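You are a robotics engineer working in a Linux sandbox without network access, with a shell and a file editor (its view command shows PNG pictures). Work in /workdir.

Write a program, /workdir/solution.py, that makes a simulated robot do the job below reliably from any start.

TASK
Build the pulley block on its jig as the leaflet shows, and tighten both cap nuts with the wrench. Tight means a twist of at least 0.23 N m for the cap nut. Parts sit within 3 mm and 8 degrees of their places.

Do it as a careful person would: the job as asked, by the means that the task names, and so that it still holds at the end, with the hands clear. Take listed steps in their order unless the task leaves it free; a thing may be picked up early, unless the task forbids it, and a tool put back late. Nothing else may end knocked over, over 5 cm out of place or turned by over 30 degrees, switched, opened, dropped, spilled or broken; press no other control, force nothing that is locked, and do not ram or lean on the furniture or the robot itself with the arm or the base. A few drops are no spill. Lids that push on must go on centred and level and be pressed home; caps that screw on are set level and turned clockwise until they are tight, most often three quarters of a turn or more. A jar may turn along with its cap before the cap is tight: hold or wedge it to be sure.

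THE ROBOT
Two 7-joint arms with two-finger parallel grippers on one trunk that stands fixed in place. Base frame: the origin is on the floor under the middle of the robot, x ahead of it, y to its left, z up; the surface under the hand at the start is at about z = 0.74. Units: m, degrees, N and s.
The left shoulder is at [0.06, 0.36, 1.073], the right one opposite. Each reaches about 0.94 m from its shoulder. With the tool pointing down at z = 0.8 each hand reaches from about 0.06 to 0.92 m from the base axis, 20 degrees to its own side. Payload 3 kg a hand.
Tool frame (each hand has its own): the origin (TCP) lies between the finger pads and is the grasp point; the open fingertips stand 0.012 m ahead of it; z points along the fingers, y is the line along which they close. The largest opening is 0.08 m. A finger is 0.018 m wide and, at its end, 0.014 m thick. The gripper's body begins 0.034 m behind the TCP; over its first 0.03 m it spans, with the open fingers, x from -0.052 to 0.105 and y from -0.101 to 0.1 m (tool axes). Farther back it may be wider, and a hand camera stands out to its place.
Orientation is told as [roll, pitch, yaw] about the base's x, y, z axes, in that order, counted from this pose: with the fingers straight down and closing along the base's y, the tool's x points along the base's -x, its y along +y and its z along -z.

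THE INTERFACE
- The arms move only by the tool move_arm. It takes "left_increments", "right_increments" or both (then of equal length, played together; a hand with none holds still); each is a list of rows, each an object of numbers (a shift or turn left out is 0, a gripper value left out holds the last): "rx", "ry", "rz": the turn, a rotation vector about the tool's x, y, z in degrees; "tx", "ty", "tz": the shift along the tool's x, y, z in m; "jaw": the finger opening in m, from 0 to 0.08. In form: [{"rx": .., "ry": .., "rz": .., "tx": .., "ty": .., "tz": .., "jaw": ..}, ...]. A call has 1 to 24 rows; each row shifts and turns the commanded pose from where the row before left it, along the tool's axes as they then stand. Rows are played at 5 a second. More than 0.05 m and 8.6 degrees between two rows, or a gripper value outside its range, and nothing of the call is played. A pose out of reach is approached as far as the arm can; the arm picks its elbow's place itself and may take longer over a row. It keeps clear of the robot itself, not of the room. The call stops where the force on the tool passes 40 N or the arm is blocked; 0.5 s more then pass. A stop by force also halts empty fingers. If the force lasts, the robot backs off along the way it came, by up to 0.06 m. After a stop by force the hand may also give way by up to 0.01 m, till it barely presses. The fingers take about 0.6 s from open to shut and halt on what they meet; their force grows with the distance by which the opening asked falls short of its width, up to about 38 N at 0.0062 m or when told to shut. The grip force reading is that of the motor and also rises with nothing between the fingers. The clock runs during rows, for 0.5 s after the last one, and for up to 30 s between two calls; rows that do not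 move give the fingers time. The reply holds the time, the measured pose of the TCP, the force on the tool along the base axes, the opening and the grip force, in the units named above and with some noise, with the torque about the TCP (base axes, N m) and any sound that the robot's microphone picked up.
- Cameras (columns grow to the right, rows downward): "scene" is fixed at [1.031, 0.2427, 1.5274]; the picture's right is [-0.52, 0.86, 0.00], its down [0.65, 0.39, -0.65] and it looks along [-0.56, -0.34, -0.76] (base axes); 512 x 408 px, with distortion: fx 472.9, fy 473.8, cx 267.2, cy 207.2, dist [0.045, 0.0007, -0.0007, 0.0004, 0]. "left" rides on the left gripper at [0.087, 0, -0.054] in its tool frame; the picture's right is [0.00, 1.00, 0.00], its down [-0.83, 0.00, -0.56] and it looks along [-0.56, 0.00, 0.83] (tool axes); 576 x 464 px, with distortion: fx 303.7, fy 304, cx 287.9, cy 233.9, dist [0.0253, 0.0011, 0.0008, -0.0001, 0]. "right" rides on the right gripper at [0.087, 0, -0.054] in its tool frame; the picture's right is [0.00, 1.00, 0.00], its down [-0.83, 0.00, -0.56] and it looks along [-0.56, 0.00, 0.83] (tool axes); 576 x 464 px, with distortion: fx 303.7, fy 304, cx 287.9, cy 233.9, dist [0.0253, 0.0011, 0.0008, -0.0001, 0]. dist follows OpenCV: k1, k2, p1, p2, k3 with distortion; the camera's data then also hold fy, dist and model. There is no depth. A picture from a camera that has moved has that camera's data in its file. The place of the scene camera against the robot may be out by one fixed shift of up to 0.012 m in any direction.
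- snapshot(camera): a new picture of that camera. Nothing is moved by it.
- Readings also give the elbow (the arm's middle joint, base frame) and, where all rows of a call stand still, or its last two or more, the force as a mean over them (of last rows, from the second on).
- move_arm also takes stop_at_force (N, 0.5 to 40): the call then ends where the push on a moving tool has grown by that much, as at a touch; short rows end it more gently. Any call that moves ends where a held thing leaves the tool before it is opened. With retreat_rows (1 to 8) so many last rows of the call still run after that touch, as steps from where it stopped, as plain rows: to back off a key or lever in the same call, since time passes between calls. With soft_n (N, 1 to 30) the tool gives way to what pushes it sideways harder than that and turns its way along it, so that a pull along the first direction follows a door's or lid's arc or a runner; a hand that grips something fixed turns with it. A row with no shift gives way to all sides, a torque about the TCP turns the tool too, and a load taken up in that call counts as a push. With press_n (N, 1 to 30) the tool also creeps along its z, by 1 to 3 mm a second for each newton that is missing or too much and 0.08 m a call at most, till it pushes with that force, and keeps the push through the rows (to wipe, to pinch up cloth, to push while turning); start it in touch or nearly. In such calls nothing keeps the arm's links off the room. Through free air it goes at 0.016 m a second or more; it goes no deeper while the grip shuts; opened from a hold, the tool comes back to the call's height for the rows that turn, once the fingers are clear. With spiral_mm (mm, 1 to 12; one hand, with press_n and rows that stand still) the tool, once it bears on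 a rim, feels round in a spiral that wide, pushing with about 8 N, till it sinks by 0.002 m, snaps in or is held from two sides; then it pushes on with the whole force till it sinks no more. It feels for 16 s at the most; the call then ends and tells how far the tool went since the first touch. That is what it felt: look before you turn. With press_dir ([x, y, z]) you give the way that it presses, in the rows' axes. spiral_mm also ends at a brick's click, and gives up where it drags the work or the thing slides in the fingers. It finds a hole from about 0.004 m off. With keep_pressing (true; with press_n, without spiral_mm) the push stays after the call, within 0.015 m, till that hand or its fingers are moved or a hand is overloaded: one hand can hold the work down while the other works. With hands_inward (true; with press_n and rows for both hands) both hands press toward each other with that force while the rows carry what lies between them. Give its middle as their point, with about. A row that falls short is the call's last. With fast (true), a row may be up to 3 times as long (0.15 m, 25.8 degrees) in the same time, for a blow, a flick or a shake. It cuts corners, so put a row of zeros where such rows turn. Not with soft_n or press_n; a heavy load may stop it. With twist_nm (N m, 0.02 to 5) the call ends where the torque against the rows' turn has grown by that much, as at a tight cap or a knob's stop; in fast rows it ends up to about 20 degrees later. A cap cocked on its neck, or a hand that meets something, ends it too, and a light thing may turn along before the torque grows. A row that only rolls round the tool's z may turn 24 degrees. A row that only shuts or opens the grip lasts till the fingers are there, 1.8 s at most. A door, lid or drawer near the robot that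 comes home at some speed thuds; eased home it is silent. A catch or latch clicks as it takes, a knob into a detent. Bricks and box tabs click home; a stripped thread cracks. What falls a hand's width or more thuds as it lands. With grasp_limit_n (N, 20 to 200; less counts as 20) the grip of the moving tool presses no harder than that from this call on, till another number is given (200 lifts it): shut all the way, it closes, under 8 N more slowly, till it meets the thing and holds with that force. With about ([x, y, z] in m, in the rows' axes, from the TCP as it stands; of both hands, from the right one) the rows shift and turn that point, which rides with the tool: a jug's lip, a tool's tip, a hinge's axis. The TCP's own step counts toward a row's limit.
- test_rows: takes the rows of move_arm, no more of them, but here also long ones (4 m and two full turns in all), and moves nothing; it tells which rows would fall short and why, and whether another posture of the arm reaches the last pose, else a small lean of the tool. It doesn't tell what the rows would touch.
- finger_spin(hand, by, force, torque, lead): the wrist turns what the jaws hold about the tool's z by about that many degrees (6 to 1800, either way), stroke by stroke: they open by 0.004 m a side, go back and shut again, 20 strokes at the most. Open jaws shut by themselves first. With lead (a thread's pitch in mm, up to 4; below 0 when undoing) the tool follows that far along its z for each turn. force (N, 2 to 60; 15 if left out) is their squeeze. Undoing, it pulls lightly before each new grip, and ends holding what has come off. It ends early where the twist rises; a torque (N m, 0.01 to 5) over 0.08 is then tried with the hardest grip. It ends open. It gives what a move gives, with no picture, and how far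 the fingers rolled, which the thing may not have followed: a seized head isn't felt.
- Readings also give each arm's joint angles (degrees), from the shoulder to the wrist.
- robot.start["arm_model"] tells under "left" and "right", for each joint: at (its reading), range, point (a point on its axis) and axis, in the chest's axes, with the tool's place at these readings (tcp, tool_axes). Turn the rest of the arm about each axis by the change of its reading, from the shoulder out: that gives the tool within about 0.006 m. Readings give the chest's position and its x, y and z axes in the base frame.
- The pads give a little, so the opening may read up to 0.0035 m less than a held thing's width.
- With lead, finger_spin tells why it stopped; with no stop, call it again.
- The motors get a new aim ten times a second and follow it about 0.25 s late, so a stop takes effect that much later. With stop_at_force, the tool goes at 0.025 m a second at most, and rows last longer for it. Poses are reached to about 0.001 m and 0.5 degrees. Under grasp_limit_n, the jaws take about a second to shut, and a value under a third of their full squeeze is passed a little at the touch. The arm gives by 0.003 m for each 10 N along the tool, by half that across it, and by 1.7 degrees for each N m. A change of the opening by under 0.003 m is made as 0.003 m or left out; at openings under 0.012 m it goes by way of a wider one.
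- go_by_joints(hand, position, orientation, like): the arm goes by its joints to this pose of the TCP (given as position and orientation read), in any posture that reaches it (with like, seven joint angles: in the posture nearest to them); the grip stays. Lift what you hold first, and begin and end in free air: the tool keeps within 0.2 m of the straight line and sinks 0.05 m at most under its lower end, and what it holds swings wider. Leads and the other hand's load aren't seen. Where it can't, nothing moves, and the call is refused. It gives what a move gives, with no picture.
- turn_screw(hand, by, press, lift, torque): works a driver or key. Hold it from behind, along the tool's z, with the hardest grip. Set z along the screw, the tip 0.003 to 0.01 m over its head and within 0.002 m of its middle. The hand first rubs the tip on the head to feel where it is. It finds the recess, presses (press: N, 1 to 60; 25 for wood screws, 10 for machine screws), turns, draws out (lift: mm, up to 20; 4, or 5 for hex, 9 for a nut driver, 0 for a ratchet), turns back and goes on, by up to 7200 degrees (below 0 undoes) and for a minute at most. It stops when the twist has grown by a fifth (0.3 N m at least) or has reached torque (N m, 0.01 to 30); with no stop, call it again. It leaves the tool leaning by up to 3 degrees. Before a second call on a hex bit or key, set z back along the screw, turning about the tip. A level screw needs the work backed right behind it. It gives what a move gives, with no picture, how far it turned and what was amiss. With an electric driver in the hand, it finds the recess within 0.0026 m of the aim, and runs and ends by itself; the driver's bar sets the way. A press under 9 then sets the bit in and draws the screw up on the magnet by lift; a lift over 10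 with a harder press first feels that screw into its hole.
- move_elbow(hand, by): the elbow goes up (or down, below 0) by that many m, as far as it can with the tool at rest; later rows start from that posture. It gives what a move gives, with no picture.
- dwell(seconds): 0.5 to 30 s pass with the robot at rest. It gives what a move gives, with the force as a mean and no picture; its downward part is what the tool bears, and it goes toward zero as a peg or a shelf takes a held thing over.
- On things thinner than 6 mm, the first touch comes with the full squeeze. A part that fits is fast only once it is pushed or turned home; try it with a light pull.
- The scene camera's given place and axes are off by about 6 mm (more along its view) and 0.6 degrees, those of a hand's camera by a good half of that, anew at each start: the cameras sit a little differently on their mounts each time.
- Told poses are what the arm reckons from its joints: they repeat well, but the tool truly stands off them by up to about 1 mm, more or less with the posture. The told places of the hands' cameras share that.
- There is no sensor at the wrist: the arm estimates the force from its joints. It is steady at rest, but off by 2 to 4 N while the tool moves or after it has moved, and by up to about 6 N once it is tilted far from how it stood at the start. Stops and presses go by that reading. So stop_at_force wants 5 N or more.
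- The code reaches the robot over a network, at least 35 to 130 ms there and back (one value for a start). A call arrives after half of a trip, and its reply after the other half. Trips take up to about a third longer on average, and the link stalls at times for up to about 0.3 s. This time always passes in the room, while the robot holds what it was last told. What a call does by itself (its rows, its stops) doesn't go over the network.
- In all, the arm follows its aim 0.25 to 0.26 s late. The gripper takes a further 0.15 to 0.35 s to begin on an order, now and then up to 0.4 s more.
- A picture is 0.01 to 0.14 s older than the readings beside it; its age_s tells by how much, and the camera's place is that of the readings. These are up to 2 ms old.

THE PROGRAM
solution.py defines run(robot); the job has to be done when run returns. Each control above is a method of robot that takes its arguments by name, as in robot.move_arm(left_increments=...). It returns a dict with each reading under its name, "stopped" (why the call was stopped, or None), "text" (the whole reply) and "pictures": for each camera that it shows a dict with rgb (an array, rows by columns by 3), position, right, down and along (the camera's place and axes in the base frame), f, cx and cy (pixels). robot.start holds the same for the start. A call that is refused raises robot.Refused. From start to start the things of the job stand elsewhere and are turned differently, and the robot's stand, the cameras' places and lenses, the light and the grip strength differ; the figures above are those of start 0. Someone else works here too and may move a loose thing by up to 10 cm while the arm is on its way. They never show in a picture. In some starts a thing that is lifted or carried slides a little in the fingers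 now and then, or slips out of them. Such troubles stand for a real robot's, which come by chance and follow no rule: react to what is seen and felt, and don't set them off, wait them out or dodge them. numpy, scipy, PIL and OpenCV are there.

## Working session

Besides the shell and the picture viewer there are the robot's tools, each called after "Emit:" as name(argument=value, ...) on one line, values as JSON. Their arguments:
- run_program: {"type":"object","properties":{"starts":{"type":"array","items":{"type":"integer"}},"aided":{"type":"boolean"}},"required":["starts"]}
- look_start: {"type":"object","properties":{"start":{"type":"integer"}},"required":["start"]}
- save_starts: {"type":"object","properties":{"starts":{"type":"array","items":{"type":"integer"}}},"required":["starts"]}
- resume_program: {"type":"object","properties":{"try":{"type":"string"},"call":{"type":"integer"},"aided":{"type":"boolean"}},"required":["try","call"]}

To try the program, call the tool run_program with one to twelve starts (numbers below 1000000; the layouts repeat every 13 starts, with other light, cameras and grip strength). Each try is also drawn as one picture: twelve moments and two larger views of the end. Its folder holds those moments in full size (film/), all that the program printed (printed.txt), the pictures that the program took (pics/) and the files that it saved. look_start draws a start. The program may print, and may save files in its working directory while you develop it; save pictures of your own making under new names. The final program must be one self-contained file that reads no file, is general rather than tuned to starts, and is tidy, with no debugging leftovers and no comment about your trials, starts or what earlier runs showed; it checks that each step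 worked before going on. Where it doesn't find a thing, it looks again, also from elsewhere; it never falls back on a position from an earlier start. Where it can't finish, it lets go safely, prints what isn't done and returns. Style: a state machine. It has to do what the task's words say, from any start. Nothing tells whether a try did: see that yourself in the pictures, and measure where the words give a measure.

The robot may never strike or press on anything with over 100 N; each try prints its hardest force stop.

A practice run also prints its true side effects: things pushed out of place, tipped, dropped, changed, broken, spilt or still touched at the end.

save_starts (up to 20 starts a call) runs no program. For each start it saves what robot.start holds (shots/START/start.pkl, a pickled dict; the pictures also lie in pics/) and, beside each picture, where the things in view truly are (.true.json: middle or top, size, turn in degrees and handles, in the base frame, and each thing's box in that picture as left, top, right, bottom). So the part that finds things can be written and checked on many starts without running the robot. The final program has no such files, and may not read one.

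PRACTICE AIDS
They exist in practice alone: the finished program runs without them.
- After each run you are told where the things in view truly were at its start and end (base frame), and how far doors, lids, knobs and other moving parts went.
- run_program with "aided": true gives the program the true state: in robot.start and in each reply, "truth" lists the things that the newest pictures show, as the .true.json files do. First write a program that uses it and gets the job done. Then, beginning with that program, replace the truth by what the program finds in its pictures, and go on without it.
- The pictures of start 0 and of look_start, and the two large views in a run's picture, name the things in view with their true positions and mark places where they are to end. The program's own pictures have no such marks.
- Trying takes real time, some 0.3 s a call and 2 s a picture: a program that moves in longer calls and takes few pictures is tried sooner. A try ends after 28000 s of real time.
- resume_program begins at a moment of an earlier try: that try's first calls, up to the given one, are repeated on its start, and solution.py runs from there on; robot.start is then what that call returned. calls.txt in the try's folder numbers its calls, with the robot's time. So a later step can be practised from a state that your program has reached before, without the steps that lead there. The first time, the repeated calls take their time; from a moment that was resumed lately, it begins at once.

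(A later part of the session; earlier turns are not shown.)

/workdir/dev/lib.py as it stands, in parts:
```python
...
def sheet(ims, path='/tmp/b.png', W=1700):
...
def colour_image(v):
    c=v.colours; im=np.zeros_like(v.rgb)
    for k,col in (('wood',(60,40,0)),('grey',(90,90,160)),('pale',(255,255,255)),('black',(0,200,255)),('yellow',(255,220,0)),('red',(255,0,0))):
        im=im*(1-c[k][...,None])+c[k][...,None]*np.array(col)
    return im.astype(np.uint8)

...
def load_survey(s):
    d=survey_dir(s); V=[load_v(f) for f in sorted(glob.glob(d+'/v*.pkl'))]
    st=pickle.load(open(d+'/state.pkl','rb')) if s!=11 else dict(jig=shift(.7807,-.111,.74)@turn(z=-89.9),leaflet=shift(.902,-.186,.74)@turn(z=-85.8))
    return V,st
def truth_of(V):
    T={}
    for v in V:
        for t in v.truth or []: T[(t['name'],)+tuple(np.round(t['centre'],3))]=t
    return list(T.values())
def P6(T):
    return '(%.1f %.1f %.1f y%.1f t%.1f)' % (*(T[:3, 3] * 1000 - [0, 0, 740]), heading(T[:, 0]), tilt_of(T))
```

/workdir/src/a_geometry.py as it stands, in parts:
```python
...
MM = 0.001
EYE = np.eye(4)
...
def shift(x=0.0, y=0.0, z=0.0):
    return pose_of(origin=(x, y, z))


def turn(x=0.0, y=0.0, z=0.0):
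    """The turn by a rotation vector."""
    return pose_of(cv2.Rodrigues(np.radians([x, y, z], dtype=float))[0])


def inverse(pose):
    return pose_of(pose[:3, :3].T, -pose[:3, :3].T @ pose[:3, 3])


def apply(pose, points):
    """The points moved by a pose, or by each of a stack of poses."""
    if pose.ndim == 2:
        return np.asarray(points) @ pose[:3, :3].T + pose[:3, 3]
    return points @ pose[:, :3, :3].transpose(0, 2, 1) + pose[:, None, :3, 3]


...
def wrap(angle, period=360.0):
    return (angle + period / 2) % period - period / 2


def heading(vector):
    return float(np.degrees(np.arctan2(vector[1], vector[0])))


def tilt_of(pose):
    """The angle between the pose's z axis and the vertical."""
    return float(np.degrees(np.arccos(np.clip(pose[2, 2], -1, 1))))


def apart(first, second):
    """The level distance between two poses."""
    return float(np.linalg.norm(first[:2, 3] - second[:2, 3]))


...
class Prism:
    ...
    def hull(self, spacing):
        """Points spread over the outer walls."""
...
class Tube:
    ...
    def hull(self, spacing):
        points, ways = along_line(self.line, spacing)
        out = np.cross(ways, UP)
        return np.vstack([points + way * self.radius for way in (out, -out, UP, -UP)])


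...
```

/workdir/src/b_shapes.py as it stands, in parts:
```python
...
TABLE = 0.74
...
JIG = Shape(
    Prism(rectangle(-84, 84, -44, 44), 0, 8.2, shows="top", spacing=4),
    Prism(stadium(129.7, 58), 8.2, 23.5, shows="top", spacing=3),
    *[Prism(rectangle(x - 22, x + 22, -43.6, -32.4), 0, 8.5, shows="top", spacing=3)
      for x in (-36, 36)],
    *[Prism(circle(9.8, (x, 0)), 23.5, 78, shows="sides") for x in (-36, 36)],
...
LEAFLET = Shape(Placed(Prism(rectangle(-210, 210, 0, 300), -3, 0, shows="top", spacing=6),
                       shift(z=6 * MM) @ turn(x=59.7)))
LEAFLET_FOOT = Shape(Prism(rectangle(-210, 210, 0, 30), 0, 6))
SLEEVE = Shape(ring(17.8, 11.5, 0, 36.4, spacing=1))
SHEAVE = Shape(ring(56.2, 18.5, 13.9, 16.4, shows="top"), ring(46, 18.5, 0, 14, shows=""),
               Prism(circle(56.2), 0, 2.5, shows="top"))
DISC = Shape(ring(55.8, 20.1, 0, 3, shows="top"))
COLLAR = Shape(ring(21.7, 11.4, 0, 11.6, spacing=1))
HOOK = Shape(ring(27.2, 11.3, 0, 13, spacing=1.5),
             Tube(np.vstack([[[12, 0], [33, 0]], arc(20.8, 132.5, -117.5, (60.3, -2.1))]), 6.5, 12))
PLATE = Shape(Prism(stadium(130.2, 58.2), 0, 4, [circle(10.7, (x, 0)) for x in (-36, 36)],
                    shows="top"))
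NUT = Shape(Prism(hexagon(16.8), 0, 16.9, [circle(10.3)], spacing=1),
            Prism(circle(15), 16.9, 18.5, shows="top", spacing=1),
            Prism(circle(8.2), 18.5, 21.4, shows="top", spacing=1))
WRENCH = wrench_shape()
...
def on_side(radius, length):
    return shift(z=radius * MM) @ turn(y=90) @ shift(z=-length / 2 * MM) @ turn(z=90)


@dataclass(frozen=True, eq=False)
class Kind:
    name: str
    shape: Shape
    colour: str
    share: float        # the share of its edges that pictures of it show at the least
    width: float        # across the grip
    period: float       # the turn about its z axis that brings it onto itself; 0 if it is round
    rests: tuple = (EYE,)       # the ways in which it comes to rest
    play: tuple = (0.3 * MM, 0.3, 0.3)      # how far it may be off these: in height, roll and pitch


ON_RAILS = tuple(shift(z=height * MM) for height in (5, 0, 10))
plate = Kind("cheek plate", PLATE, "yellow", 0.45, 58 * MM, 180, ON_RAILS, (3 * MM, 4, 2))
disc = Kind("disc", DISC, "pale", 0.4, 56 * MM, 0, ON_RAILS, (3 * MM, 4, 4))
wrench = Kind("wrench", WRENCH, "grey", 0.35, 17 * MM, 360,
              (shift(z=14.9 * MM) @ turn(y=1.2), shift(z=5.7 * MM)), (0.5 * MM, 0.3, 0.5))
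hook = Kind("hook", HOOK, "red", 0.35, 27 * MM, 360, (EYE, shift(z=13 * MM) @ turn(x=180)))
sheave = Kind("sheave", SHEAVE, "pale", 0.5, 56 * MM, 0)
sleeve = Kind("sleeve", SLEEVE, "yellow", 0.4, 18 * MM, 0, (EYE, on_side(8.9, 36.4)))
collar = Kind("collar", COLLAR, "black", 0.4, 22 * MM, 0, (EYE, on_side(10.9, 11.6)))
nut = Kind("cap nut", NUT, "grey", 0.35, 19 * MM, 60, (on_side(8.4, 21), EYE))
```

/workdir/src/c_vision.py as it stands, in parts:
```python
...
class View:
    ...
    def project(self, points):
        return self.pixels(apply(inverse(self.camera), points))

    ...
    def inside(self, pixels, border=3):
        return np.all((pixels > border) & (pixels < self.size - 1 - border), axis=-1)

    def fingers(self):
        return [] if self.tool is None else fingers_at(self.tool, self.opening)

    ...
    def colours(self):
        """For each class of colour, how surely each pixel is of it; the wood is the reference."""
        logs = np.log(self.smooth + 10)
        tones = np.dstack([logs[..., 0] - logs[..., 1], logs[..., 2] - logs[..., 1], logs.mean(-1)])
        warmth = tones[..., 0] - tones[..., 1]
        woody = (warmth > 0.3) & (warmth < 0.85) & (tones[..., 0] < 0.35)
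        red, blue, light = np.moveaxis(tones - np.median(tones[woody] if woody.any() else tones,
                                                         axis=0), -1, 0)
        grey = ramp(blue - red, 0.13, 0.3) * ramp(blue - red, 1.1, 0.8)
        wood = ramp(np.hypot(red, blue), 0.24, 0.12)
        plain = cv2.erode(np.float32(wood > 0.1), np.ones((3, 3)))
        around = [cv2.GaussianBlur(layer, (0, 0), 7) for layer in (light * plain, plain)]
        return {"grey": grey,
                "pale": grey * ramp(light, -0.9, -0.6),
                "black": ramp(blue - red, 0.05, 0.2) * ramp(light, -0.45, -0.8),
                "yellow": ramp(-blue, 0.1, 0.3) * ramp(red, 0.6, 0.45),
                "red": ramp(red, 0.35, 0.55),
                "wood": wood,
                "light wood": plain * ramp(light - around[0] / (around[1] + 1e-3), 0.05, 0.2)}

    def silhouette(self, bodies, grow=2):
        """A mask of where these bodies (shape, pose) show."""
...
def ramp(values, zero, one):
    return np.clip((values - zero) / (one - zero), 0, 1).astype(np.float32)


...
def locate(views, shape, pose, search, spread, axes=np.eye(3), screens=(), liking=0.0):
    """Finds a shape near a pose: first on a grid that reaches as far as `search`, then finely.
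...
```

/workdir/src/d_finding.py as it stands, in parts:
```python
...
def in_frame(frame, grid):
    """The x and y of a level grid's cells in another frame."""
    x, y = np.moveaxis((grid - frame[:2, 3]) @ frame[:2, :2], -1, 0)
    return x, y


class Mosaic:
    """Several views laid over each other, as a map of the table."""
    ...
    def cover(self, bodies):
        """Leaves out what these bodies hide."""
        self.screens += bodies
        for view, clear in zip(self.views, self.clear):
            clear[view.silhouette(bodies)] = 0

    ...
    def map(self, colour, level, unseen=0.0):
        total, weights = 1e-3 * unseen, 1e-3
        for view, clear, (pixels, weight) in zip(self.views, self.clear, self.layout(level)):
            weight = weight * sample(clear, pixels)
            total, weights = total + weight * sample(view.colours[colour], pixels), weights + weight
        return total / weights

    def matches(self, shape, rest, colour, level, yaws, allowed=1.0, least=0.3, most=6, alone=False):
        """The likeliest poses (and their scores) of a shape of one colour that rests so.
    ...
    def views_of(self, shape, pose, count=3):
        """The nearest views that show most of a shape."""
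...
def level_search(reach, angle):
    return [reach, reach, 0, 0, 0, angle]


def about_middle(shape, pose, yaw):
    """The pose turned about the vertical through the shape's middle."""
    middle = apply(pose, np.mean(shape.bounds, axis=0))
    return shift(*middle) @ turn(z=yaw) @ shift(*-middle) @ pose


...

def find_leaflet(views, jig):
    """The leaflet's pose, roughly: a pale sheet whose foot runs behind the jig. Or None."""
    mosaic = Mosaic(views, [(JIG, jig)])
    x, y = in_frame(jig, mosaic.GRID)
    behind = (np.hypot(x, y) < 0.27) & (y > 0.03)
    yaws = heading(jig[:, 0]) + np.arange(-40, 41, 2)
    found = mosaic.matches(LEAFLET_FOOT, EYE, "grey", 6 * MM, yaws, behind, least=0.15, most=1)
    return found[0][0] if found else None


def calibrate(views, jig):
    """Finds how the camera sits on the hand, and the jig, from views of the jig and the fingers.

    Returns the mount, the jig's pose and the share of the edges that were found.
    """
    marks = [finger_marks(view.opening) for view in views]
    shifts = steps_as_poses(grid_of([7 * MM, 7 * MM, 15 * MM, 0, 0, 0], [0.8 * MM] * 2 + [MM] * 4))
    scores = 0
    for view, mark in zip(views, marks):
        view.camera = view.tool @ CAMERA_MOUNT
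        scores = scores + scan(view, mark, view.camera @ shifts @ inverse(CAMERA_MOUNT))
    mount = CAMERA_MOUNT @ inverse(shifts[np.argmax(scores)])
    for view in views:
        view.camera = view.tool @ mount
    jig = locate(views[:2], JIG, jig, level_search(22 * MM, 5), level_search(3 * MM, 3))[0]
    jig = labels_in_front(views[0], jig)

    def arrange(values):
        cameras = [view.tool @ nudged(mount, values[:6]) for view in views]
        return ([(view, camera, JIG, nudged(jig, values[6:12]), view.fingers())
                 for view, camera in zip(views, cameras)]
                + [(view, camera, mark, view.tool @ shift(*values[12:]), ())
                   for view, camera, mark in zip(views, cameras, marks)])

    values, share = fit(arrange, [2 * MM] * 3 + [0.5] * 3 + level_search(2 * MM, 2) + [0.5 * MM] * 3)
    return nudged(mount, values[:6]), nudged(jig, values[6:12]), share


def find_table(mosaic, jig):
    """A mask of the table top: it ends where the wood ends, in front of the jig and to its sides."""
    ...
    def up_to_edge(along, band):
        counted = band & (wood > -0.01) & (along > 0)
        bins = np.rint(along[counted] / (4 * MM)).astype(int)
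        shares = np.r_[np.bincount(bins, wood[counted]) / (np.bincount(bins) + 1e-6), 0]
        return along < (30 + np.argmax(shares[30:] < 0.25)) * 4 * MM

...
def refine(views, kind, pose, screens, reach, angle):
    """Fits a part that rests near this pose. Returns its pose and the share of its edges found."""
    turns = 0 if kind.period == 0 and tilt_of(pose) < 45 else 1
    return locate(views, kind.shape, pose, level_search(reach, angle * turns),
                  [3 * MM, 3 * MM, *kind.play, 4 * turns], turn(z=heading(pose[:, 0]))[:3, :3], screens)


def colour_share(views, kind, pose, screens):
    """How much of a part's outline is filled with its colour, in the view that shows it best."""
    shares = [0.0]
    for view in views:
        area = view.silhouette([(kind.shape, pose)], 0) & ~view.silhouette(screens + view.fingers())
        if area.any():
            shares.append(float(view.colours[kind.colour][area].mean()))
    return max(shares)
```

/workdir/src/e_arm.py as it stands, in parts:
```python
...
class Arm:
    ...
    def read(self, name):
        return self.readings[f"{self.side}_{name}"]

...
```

View /tmp/b.png

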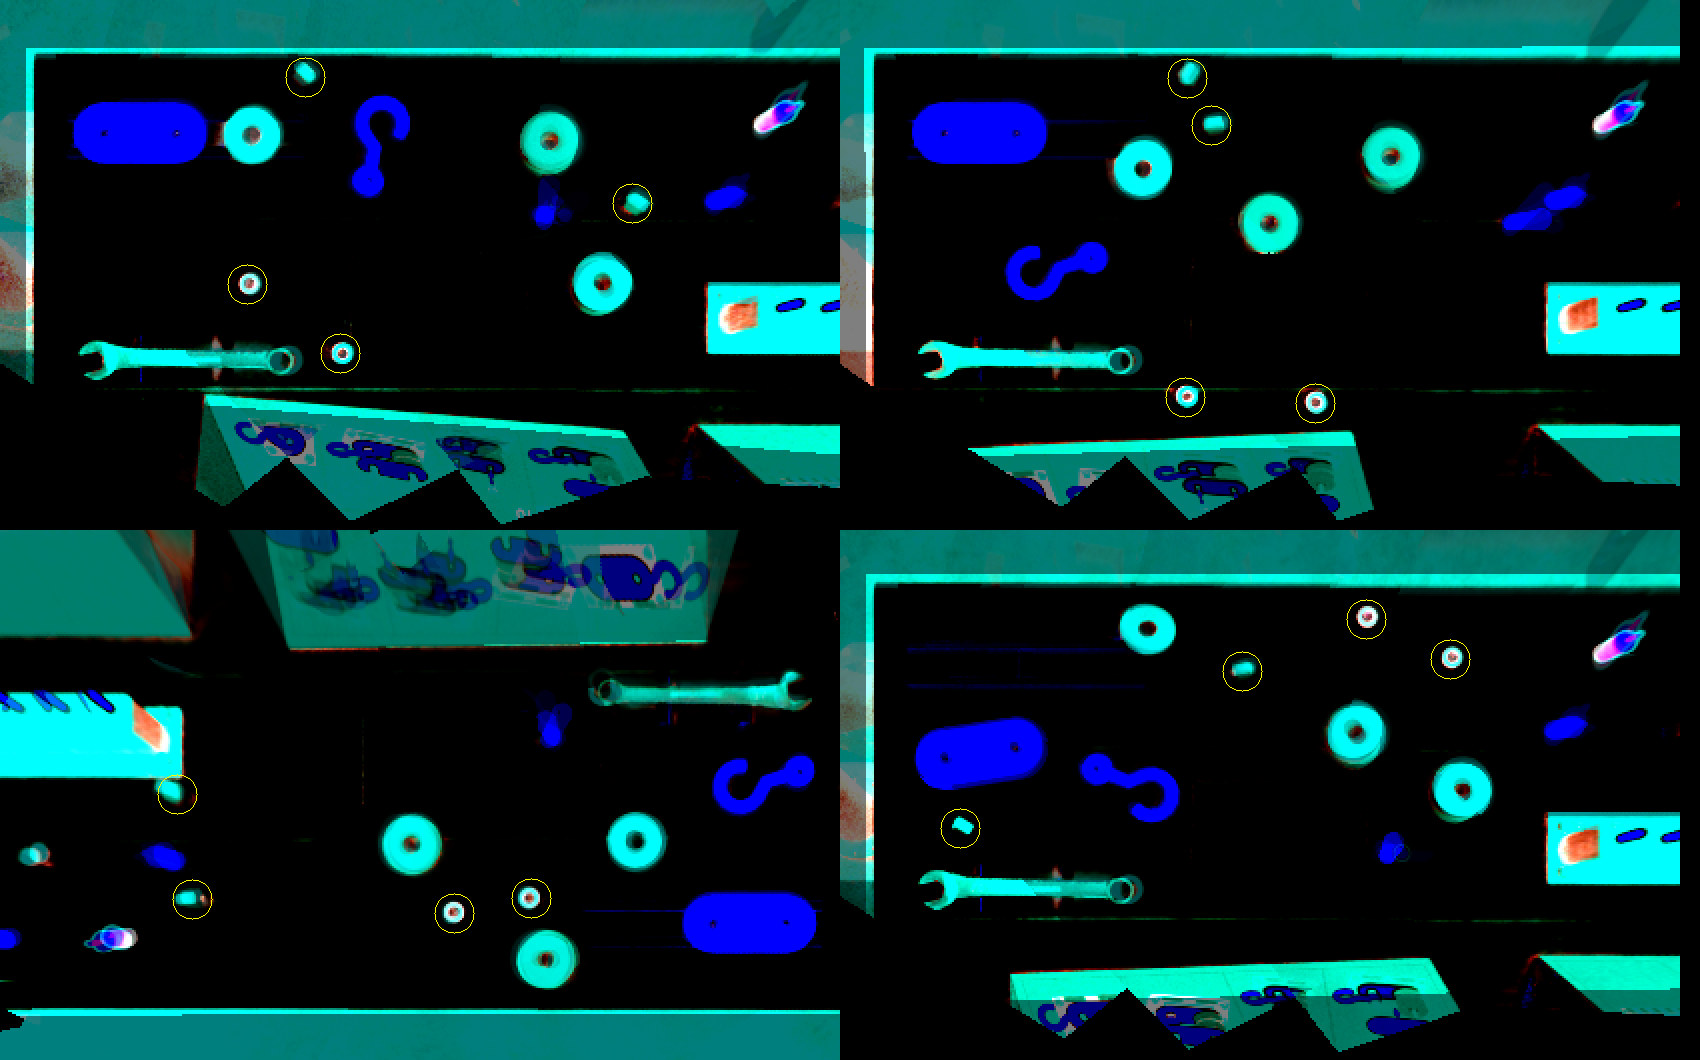

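```bash
cd /workdir; python - <<'EOF'
p='src/d_finding.py'; s=open(p).read()
a=s.index('def find_leaflet'); b=s.index('def calibrate')
s=s[:a]+'''def find_leaflet(mosaic, jig):
    """The pose of the leaflet, a pale sheet whose foot runs behind the jig. Or None."""
    x, y = in_frame(jig, mosaic.GRID)
    behind = (np.hypot(x, y) < 0.27) & (y > 0.03)
    yaws = heading(jig[:, 0]) + np.arange(-40, 41, 2)
    for seed, _ in mosaic.matches(LEAFLET_FOOT, EYE, "grey", 6 * MM, yaws, behind, 0.15, most=1):
        return locate(mosaic.views, LEAFLET, seed, [0.02, 6 * MM, 0, 0, 0, 1.5],
                      level_search(4 * MM, 1), seed[:3, :3], mosaic.screens)[0]
    return None


'''+s[b:]
a=s.index('def colour_share')
s=s[:a]+'''def colouring(views, kind, pose, screens):
    """How much of a part's outline its colour fills, and how much wood is around it, at best."""
    shares = [(0.0, 0.0)]
    for view in views:
        free = ~view.silhouette([*screens, *view.fingers()])
        inner, near, far = (view.silhouette([(kind.shape, pose)], grow) for grow in (0, 3, 7))
        if (inner & free).any() and (far & ~near & free).any():
            shares.append((view.colours[kind.colour][inner & free].mean(),
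                           view.colours["wood"][far & ~near & free].mean()))
    return np.max(shares, axis=0)
'''
s=s.replace("return along < (30 + np.argmax(shares[30:] < 0.25)) * 4 * MM","return along < (28 + np.argmax(shares[30:] < 0.25)) * 4 * MM")
open(p,'w').write(s)
EOF
cat > /tmp/t.py <<'EOF'
exec(open('/workdir/dev/lib.py').read())
res=[]
for s in map(int,sys.argv[1:]):
    V,st=load_survey(s); S=[v for v in V if v.tag=='survey']; T=truth_of(V)
    jig=st['jig']; m=Mosaic(S,[(JIG,jig)])
    t0=time.time(); lf=find_leaflet(m,jig); m.cover([(LEAFLET,lf)])
    tl=[t for t in T if t['name']=='leaflet']
    print('leafle',s,'%.1fs'%(time.time()-t0),P6(lf),P6(st['leaflet']),(apply(inverse(lf),tl[0]['centre'])*1e3).round(1) if tl else '',round(wrap(tl[0]['yaw']-heading(lf[:,0])),1) if tl else '')
    top=find_table(m,jig); x,y=in_frame(jig,m.GRID); lx,ly=in_frame(lf,m.GRID); ok=top&(ly<0)
    for kind,level,key in ((plate,8,'plate'),(wrench,15,'wrench'),(hook,8,'hook'),(sheave,15,'sheave'),(disc,8,'disc'),(sleeve,30,'sleeve'),(collar,8,'collar'),(nut,8,'nut')):
        t0=time.time(); rest=kind.rests[0]; o=[]
        yaws={plate:range(0,180,6),wrench:range(0,360,3),hook:range(0,360,8),nut:range(0,180,45)}.get(kind,[0])
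        for pose,sc in m.matches(kind.shape,rest,'grey' if kind is collar else kind.colour,level*MM,yaws,ok,least=0.15,most={sheave:3,sleeve:3,collar:7,nut:6}.get(kind,1),alone=True):
            views=m.views_of(kind.shape,pose)
            if kind is nut: starts=[about_middle(NUT,pose,a) for a in range(0,360,30)]
            elif kind in (plate,disc,wrench): starts=[pose@inverse(rest)@r for r in kind.rests]
            else: starts=[pose]
            p,sh=max((refine(views,kind,q,m.screens,(12 if kind is sleeve else 5)*MM,12 if kind is nut else 5) for q in starts),key=lambda e:e[1])
            mid=apply(p,np.mean(kind.shape.bounds,0))
            d,t=min([(np.linalg.norm(mid[:2]-t['centre'][:2]),t) for t in T if key in t['name']]+[(9,None)],key=lambda e:e[0])
            cs,ws=colouring(views,kind,p,m.screens); bs=colouring(views,collar,p,m.screens)[0]
            txt='%d/%d/%d/%d'%(sc*100,sh*100,cs*100,ws*100)+('/b%d'%(bs*100) if kind is nut else '')
            if d<.008:
                o.append('[%s%s]'%(txt,' y%.0f'%wrap(heading(p[:,2])-t['yaw']) if kind is nut else '')); res.append((kind,p))
            elif ws>.6: o.append(txt+''.join(t['name'][:3] for t in T if np.linalg.norm(mid[:2]-t['centre'][:2])<.02))
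        m.cover([(k.shape,p) for k,p in res if k is kind]); res=[]
        if kind in (sleeve,collar,nut): print(kind.name[:6],s,' '.join(o))
EOF
(python /tmp/t.py 0 1 2 3 4 5 > /tmp/o1 & python /tmp/t.py 6 7 8 9 10 12 > /tmp/o2; wait); cat /tmp/o1 /tmp/o2 | sort -s -k1,1
```

```text
cap nu 0 [80/57/70/100/b4 y0] 73/37/97/72/b1 [68/48/75/99/b6 y0] 67/43/35/100/b35bla
cap nu 1 [74/53/67/99/b17 y1] [69/41/64/100/b2 y-1] 64/45/34/100/b24bla 59/44/95/74/b7 56/47/83/61/b3
cap nu 2 [81/41/84/100/b6 y4] 79/51/36/100/b27bla [72/39/65/100/b0 y0]
cap nu 3 70/57/25/100/b17bla [62/67/51/100/b7 y0] 61/54/83/63/b7 49/23/62/74/b1
cap nu 4 64/49/90/70/b0 63/52/85/78/b13 [60/69/72/100/b12 y0] 59/40/49/100/b11bla
cap nu 5 [68/61/65/100/b3 y-0] 65/42/34/100/b22bla [64/57/55/100/b9 y0] 60/54/94/73/b6
cap nu 6 74/47/27/99/b16 [69/60/76/100/b10 y-0] [59/61/51/100/b7 y0] 57/45/72/60/b5
cap nu 7 [67/47/61/100/b13 y0] [64/35/58/96/b2 y-164] 59/41/30/100/b24bla 57/40/98/76/b16 57/44/82/78/b3 48/53/55/92/b73blu
cap nu 8 [72/54/75/100/b10 y3] [69/55/70/100/b3 y1] 66/45/34/100/b22bla 59/46/68/65/b1
cap nu 9 67/44/34/100/b22bla [62/61/54/100/b0 y-1] [59/55/54/100/b9 y1]
cap nu 10 [71/57/63/100/b18 y1] [61/60/53/100/b7 y-0] 57/55/61/92/b67blu 53/39/71/79/b13 51/32/66/74/b1 50/33/80/62/b17
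cap nu 12 79/48/30/100/b18 [74/49/62/100/b0 y-180]
collar 0 [93/73/45/100] [84/71/74/100] 71/30/7/98cap 68/24/0/71 56/35/31/100bla 56/32/5/99cap
collar 1 [95/67/30/99] [90/74/34/99] 65/29/16/99cap 57/28/3/100cap 53/36/22/100bla 50/39/6/71
collar 2 [90/70/59/100] [89/73/48/100] 70/32/7/98cap 69/52/28/100bla 58/27/0/100cap
collar 3 [79/72/56/100] [78/70/64/100] 57/48/4/67 54/56/17/100bla 51/37/6/100cap
collar 4 [86/72/62/100] [84/79/65/100] 56/41/1/77 55/41/0/63 50/34/3/97cap
collar 5 [87/73/32/99] [86/82/48/100] 54/35/2/100cap 53/46/1/72 53/38/22/100bla
collar 6 [91/74/39/100] [86/73/58/100] 61/58/19/100bla 60/27/49/60 59/40/7/100cap 52/49/5/60
collar 7 [87/68/32/100] [87/68/71/100] 58/29/0/96cap 53/26/10/100cap 50/46/5/60 49/37/10/72 46/37/24/100bla
collar 8 [91/75/51/100] [86/70/68/100] 62/32/10/100cap 56/37/2/99cap 53/35/18/100bla
collar 9 [86/74/59/100] [84/81/48/100] 74/42/10/64 55/41/20/100bla 51/35/0/100cap
collar 10 [88/76/43/100] [87/65/69/100] 60/34/22/100cap 48/46/65/92blu 47/38/6/100cap 46/31/12/80 42/31/16/76
collar 12 [89/76/55/100] [85/85/41/93] 69/57/21/100bla 62/29/0/100cap 57/22/0/61
leafle 0 1.5s (614.6 -244.4 0.0 y175.1 t0.0) (608.0 -252.0 0.0 y175.5 t0.0) [  0.2  97.  133. ] -0.1
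leafle 1 1.4s (526.6 -271.4 0.0 y-177.4 t0.0) (510.0 -282.0 0.0 y-178.3 t0.0) [ 25.   97.6 133. ] 0.4
leafle 2 1.5s (545.7 -169.5 0.0 y-173.9 t0.0) (518.0 -204.0 0.0 y-174.4 t0.0) [ 49.2  96.8 133. ] -0.1
leafle 3 1.4s (471.4 -103.9 0.0 y-174.1 t0.0) (432.0 -116.0 0.0 y-174.6 t0.0) [ 52.4  95.2 133. ] 0.1
leafle 4 1.5s (896.4 -157.3 0.0 y-89.3 t0.0) (894.0 -144.0 0.0 y-88.8 t0.0) [  0.8  96.6 133. ] 0.3
leafle 5 1.5s (492.4 -275.0 0.0 y-175.0 t0.0) (490.0 -292.0 0.0 y-174.5 t0.0) [ -0.1  97.4 133. ] 0.0
leafle 6 1.6s (605.0 -87.7 0.0 y-177.3 t0.0) (590.0 -86.0 0.0 y-177.2 t0.0) [  0.5  96.4 133. ] 0.3
leafle 7 1.3s (502.9 -190.9 0.0 y-175.2 t0.0) (490.0 -204.0 0.0 y-175.5 t0.0) [ 20.1  96.8 133. ] 0.2
leafle 8 1.5s (514.7 -235.4 0.0 y178.1 t0.0) (518.0 -250.0 0.0 y176.8 t0.0) [ -0.6  97.7 133. ] -0.1
leafle 9 1.5s (579.9 -267.9 0.0 y-177.8 t0.0) (580.0 -298.0 0.0 y-179.0 t0.0) [ -0.3  97.1 133. ] -0.2
leafle 10 1.4s (635.2 -111.1 0.0 y-169.4 t0.0) (618.0 -116.0 0.0 y-169.7 t0.0) [ 35.7  97.  133. ] 0.4
leafle 12 1.6s (488.5 -110.8 0.0 y179.2 t0.0) (490.0 -124.0 0.0 y-179.7 t0.0) [  0.1  97.2 133. ] -0.2
sleeve 0 [58/75/91/100] 49/40/65/94yel 38/28/39/99
sleeve 1 [58/74/87/94] 50/41/74/94yel [41/74/86/94]
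sleeve 2 55/35/31/94 [52/67/81/100] 43/41/28/98
sleeve 3 69/46/49/98 61/40/29/96 59/47/49/98
sleeve 4 [64/69/89/100] 56/40/73/100yel [49/61/89/100]
sleeve 5 [63/68/87/100] 51/41/64/93yel 38/30/34/93
sleeve 6 71/45/45/98 61/45/47/98 61/48/37/97
sleeve 7 [63/77/88/100] 48/36/53/97 47/35/53/97
sleeve 8 [51/67/91/100] 50/44/70/97yel [43/69/85/100]
sleeve 9 [60/80/55/100] 47/42/63/91yel 38/33/48/96
sleeve 10 [57/70/88/100] 38/49/75/90yel 36/33/32/82
sleeve 12 [72/67/89/100] 69/46/49/99 63/44/60/80yel
```

```bash
cd /workdir; cat > /tmp/t2.py <<'EOF'
exec(open('/workdir/dev/lib.py').read())
ims=[]
for s,key in ((3,'nut'),(4,'nut'),(7,'nut'),(12,'nut'),(4,'blank'),(2,'blank'),(0,'nut'),(1,'nut')):
    V,st=load_survey(s); S=[v for v in V if v.tag=='survey']; T=truth_of(V)
    for t in T:
        if key not in t['name']: continue
        c=np.array(t['centre']); L=[]
        for v in S:
            p=v.project(c)
            if v.inside(p,25) and not v.silhouette(v.fingers())[int(p[1]),int(p[0])]: L.append((np.linalg.norm(v.camera[:3,3]-c),p,v))
        L.sort(key=lambda e:e[0]); row=[]
        for d,p,v in L[:3]:
            x,y=p.astype(int); row.append(cv2.resize(v.rgb[y-23:y+23,x-23:x+23].astype(np.uint8),None,fx=3,fy=3,interpolation=cv2.INTER_CUBIC)[::-1,::-1].copy())
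            cv2.putText(row[-1],'%d %s %.2f'%(s,key,d),(2,12),0,.4,(0,255,255))
        while len(row)<3: row.append(np.zeros((138,138,3),np.uint8))
        ims.append(np.hstack(row))
sheet(ims,W=1660)
EOF
python /tmp/t2.py
```

```text
(no output)
```

View /tmp/b.png

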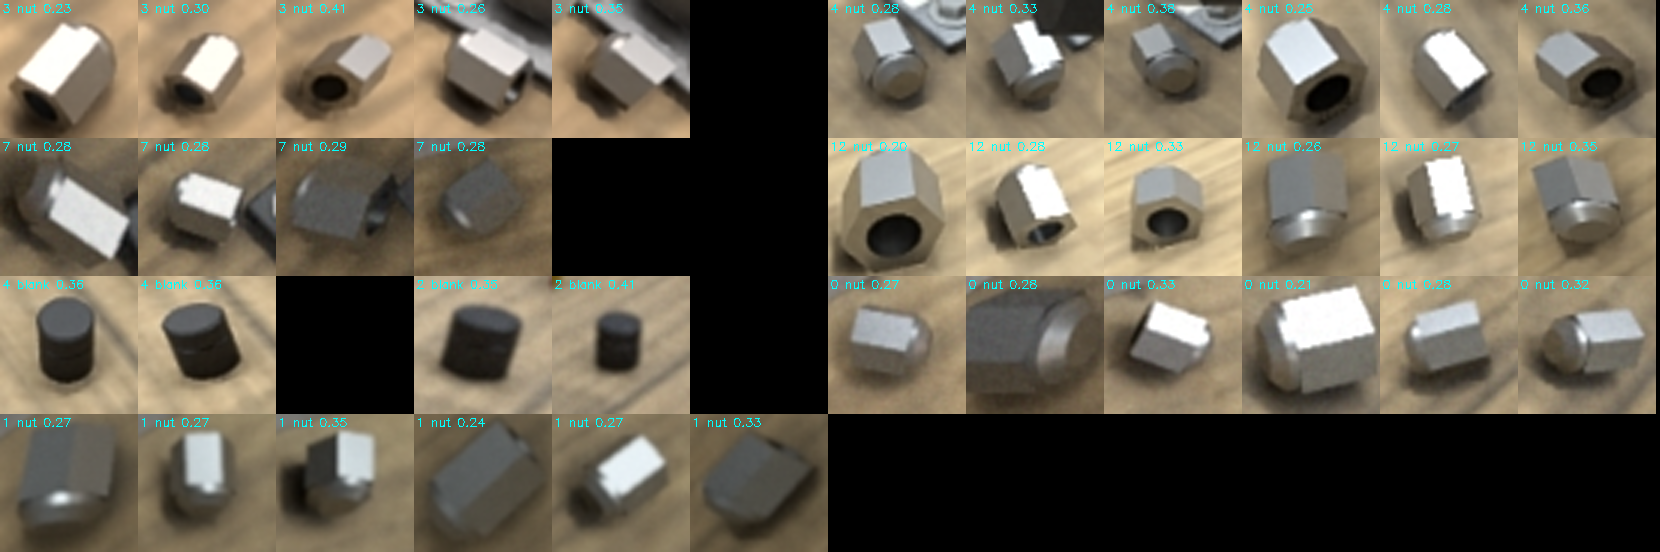

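```bash
cd /workdir; python - <<'EOF'
p='src/b_shapes.py'; s=open(p).read()
a=s.index('@dataclass(frozen=True, eq=False)')
s=s[:a]+'''@dataclass(frozen=True, eq=False)
class Kind:
    name: str
    shape: Shape
    colour: str
    level: float        # the height at which it shows best on a map
    share: float        # the share of its edges that pictures of it show at the least
    width: float        # across the grip
    period: float       # the turn about its z axis that brings it onto itself; 0 if it is round
    rests: tuple = (EYE,)       # the ways in which it comes to rest
    play: tuple = (0.3 * MM, 0.3, 0.3)      # how far it may be off these: in height, roll and pitch

    def shows_yaw(self, pose):
        return self.period > 0 or 45 < tilt_of(pose) < 135


ON_RAILS = tuple(shift(z=height * MM) for height in (5, 0, 10))
plate = Kind("cheek plate", PLATE, "yellow", 8 * MM, 0.55, 58 * MM, 180, ON_RAILS, (3 * MM, 4, 2))
wrench = Kind("wrench", WRENCH, "grey", 15 * MM, 0.45, 17 * MM, 360,
              (shift(z=14.9 * MM) @ turn(y=1.2), shift(z=5.7 * MM)), (0.5 * MM, 0.3, 0.5))
hook = Kind("hook", HOOK, "red", 8 * MM, 0.42, 27 * MM, 360, (EYE, shift(z=13 * MM) @ turn(x=180)))
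sheave = Kind("sheave", SHEAVE, "pale", 15 * MM, 0.62, 56 * MM, 0)
disc = Kind("disc", DISC, "pale", 8 * MM, 0.55, 56 * MM, 0, ON_RAILS, (3 * MM, 4, 4))
sleeve = Kind("sleeve", SLEEVE, "yellow", 15 * MM, 0.54, 18 * MM, 0, (EYE, on_side(8.9, 36.4)))
collar = Kind("collar", COLLAR, "dark", 8 * MM, 0.58, 22 * MM, 0, (EYE, on_side(10.9, 11.6)))
nut = Kind("cap nut", NUT, "pale", 15 * MM, 0.35, 19 * MM, 60, (on_side(8.4, 21), EYE))
KINDS = plate, wrench, hook, sheave, disc, sleeve, collar, nut      # the plainest to see come first


@dataclass(eq=False)
class Part:
    kind: Kind
    pose: np.ndarray

    @property
    def body(self):
        return self.kind.shape, self.pose

    @property
    def middle(self):
        return apply(self.pose, np.mean(self.kind.shape.bounds, axis=0))
'''
open(p,'w').write(s)
p='src/c_vision.py'; s=open(p).read()
s=s.replace('''"black": ramp(blue - red, 0.05, 0.2) * ramp(light, -0.45, -0.8),''','''"dark": ramp(blue - red, 0.05, 0.2) * ramp(light, -0.1, -0.4),''')
open(p,'w').write(s)
p='dev/lib.py'; s=open(p).read()
s=s.replace("('black',","('dark',")
open(p,'w').write(s)
p='src/d_finding.py'; s=open(p).read()
s=s.replace('''        return locate(mosaic.views, LEAFLET, seed, [0.02, 6 * MM, 0, 0, 0, 1.5],
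                      level_search(4 * MM, 1), seed[:3, :3], mosaic.screens)[0]''','''        for search in [0, 8 * MM, 0, 0, 0, 1.5], [0.08, 0, 0, 0, 0, 0]:
            seed = locate(mosaic.views, LEAFLET, seed, search, level_search(4 * MM, 1), seed[:3, :3],
                          mosaic.screens)[0]
        return seed''')
s+='''

def starts_near(kind, pose):
    """The poses from which to fit a part of which a map has shown only the outline."""
    middle = np.mean(kind.shape.bounds, axis=0)
    for rest in kind.rests:
        for yaw in range(0, 360, 30) if kind is nut else (0, 180) if kind is wrench else (0,):
            start = turn(z=heading(pose[:, 0]) + yaw) @ rest
            yield shift(*(apply(pose, middle) - apply(start, middle))[:2]) @ shift(z=TABLE) @ start


def sightings(mosaic, kind, allowed, count):
    """Where the mosaic shows parts of a kind, the clearest first."""
    middle = np.mean(kind.shape.bounds, axis=0)
    reach = np.linalg.norm(kind.shape.hull[:, :2] - middle[:2], axis=1).max()
    found = []
    for rest in kind.rests[:1] if kind.rests is ON_RAILS or kind is wrench else kind.rests:
        rest = shift(*-apply(rest, middle)[:2]) @ rest
        yaws = np.arange(0, 360 if kind.period == 360 else 180, min(np.degrees(6 * MM / reach), 30))
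        for seed, score in mosaic.matches(kind.shape, rest, kind.colour, kind.level,
                                          yaws if kind.shows_yaw(rest) else [0], allowed,
                                          most=count + (1 if reach > 0.025 else 5), alone=True):
            views = mosaic.views_of(kind.shape, seed)
            starts = [about_middle(kind.shape, seed, yaw) for yaw in
                      (range(0, 360, 30) if kind is nut else (0, 180) if kind is wrench else (0,))]
            if kind.rests is ON_RAILS or kind is wrench:
                starts = [start @ inverse(kind.rests[0]) @ other for start in starts for other in kind.rests]
            pose, share = max((refine(views, kind, start, mosaic.screens, 9 * MM, 15 if reach < 0.025 else 5)
                               for start in starts), key=lambda entry: entry[1])
            fill, wood = colouring(views, kind, pose, mosaic.screens)
            found.append((share, fill, wood, score, pose))
    return found
'''
open(p,'w').write(s)
EOF
cat > /tmp/t.py <<'EOF'
exec(open('/workdir/dev/lib.py').read())
KEY={plate:'plate',wrench:'wrench',hook:'hook',sheave:'sheave',disc:'disc',sleeve:'sleeve',collar:'collar',nut:'nut'}
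for s in map(int,sys.argv[1:]):
    V,st=load_survey(s); S=[v for v in V if v.tag=='survey']; T=truth_of(V)
    jig=st['jig']; m=Mosaic(S,[(JIG,jig)])
    t0=time.time(); lf=find_leaflet(m,jig); m.cover([(LEAFLET,lf)])
    tl=[t for t in T if t['name']=='leaflet']
    print('leafle',s,(apply(inverse(lf),tl[0]['centre'])*1e3).round(1) if tl else '',round(wrap(tl[0]['yaw']-heading(lf[:,0])),1) if tl else '')
    top=find_table(m,jig); x,y=in_frame(jig,m.GRID); lx,ly=in_frame(lf,m.GRID); ok=top&(ly<0)&(np.hypot(m.GRID[...,0]-.06,abs(m.GRID[...,1])-.36)<.98)
    for kind in KINDS:
        t0=time.time(); o=[]; res=[]; key=KEY[kind]
        for sh,cs,ws,sc,p in sorted(sightings(m,kind,ok,2 if kind in(nut,collar,sheave) else 1),key=lambda e:-e[0]):
            mid=apply(p,np.mean(kind.shape.bounds,0))
            d,t=min([(np.linalg.norm(mid[:2]-t['centre'][:2]),t) for t in T if key in t['name']]+[(9,None)],key=lambda e:e[0])
            txt='%d/%d/%d/%d'%(sh*100,cs*100,ws*100,sc*100)
            if d<.008:
                if any(apart(p,q)<.03 for q in res): 
                    if sh>kind.share and tilt_of(inverse(res[-1])@p)>30: o.append('(dup %d)'%(sh*100))
                    continue
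                o.append('[%s%s]'%(txt,' y%.0f'%wrap(heading(p[:,2])-t['yaw']) if kind is nut else ' T' if tilt_of(p)>30 else '')); res.append(p)
            elif ws>.6 and sh>kind.share-.1: o.append(txt+''.join(t['name'][:3] for t in T if np.linalg.norm(mid[:2]-t['centre'][:2])<.02))
        m.cover([(kind.shape,p) for p in res])
        if kind in (sleeve,collar,nut) or len(res)!=1+(kind is sheave) or len(o)>len(res): print(kind.name[:6],s,'%.0fs'%(time.time()-t0),' '.join(o))
EOF
(python /tmp/t.py 0 1 2 3 4 5 > /tmp/o1 & python /tmp/t.py 6 7 8 9 10 12 > /tmp/o2; wait); cat /tmp/o1 /tmp/o2 | sort -s -k1,1
```

```text
cap nu 0 12s [58/70/100/81 y-1] [48/75/99/65 y0] 37/98/69/64 37/97/71/74 29/96/74/64 29/66/76/66
cap nu 1 15s [53/66/98/71 y2] 50/99/65/44 47/82/61/55 46/88/67/38 46/88/67/40 44/99/65/50 [41/64/100/70 y-1] 39/72/60/50 36/77/60/33 28/54/78/39
cap nu 2 11s [42/81/100/77 y1] [39/65/100/71 y-0] 29/24/60/47
cap nu 3 12s [67/48/100/63 y0] 63/12/100/58bla 57/20/100/70bla 54/81/62/61 50/87/63/56 (dup 42) 36/53/68/51 34/51/83/55 26/63/69/48
cap nu 4 13s [68/65/100/63 y0] [52/55/83/61 y180] 49/67/79/62 47/87/74/55 47/43/100/77bla 45/27/98/67bla (dup 43) (dup 40)
cap nu 5 12s [61/65/100/67 y-0] [57/55/100/64 y0] 54/91/73/53 49/84/61/57 49/92/66/41 48/89/67/42 44/70/60/53 43/69/60/37 (dup 36)
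cap nu 6 11s 61/6/98/60bla [61/51/100/59 y0] [60/72/100/65 y0] 54/20/100/75bla 45/73/60/58 44/71/61/52 (dup 36) (dup 36) 34/45/64/53 31/35/63/51 30/18/85/48
cap nu 7 16s [47/61/100/66 y1] 44/80/78/57 42/83/75/46 41/92/76/34 40/71/76/52 40/71/76/35 38/95/67/33 37/84/74/36 [35/57/96/61 y-164]
cap nu 8 15s [55/69/100/68 y1] [54/75/100/71 y2] 48/83/60/57 (dup 35) (dup 35)
cap nu 9 10s [61/54/100/60 y-0] 59/56/100/50 [55/51/100/60 y1] (dup 43) 32/38/97/58
cap nu 10 7s [60/49/100/60 y-0] [56/62/100/76 y1] (dup 38) (dup 36)
cap nu 12 14s [71/42/100/54 y0] 62/11/99/68bla 56/21/100/79bla 50/81/60/45 [48/62/100/73 y-180] 47/90/69/63 46/71/61/49 (dup 44) 38/89/62/66 26/91/61/63
collar 0 1s [73/74/100/82] [71/75/100/82] 48/81/90/31blu
collar 1 1s [69/82/99/93] [67/69/99/80]
collar 2 1s [74/62/100/85] [70/68/100/87]
collar 3 1s [72/56/100/81] [70/65/100/71] 55/37/99/94bla 55/39/100/74bla 48/79/100/61blu
collar 4 1s [79/67/100/73] [72/66/100/79]
collar 5 1s [82/65/100/88] [73/71/99/73]
collar 6 1s [74/74/100/91] [73/59/100/77] 58/40/100/81bla 53/36/99/95bla 51/85/100/63blu 49/80/81/66blu
collar 7 1s [68/77/100/88] [68/71/100/86]
collar 8 1s [75/67/100/91] [70/73/100/85] 48/76/90/67blu
collar 9 1s [81/61/100/90] [74/64/100/93] 51/82/89/66blu 50/82/89/30blu
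collar 10 1s [76/75/100/93] [65/69/100/84]
collar 12 1s [85/63/93/92] [76/65/100/70] 58/38/99/32bla 57/47/100/83bla 52/84/100/60blu 50/43/99/96bla 49/74/85/64blu
disc 9 0s [74/85/99/84] 47/80/66/31
hook 0 4s [60/63/100/75] (dup 55)
hook 1 4s [60/59/100/75] (dup 55)
hook 2 3s [61/57/100/85] (dup 57)
hook 3 4s [67/58/100/80] (dup 61) 34/45/94/34 34/45/94/35
hook 4 4s [61/61/100/82] (dup 57)
hook 5 3s [59/58/100/86] (dup 53)
hook 6 4s [66/63/100/85] (dup 59)
hook 7 4s [61/58/100/76] (dup 56)
hook 8 4s [64/55/100/75] (dup 57)
hook 9 4s [67/59/100/76] (dup 62)
hook 10 4s [60/62/100/81] (dup 54)
hook 12 3s [66/62/100/81] (dup 58)
leafle 0 [  0.2  97.  133. ] -0.1
leafle 1 [  0.5  97.6 133. ] 0.4
leafle 2 [ 42.4  96.8 133. ] -0.1
leafle 3 [ 52.4  95.2 133. ] 0.1
leafle 4 [  0.8  96.6 133. ] 0.3
leafle 5 [ -0.1  97.4 133. ] 0.0
leafle 6 [  0.5  96.4 133. ] 0.3
leafle 7 [ -0.4  96.8 133. ] 0.2
leafle 8 [ -0.5  97.7 133. ] -0.1
leafle 9 [ -0.3  97.1 133. ] -0.2
leafle 10 [  0.2  97.  133. ] 0.4
leafle 12 [  0.1  97.2 133. ] -0.2
sheave 12 0s [83/81/100/87] [83/87/100/87] 57/85/99/86div
sleeve 0 1s [75/91/100/55]
sleeve 1 1s [74/87/94/55]
sleeve 2 1s [67/81/100/52]
sleeve 3 1s [77/89/100/56] 50/71/97/64yel 46/50/99/59
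sleeve 4 1s [69/89/100/58]
sleeve 5 0s [68/87/100/57]
sleeve 6 0s [80/60/100/65] 46/47/98/67
sleeve 7 1s [77/88/100/54]
sleeve 8 1s [69/91/100/59]
sleeve 9 0s [80/55/100/53]
sleeve 10 1s [70/88/100/62]
sleeve 12 1s [67/89/100/62] 50/69/98/64yel 45/49/99/63
wrench 0 6s [72/74/95/78] 35/77/90/67
wrench 9 7s [74/72/97/77] 39/52/100/58
```

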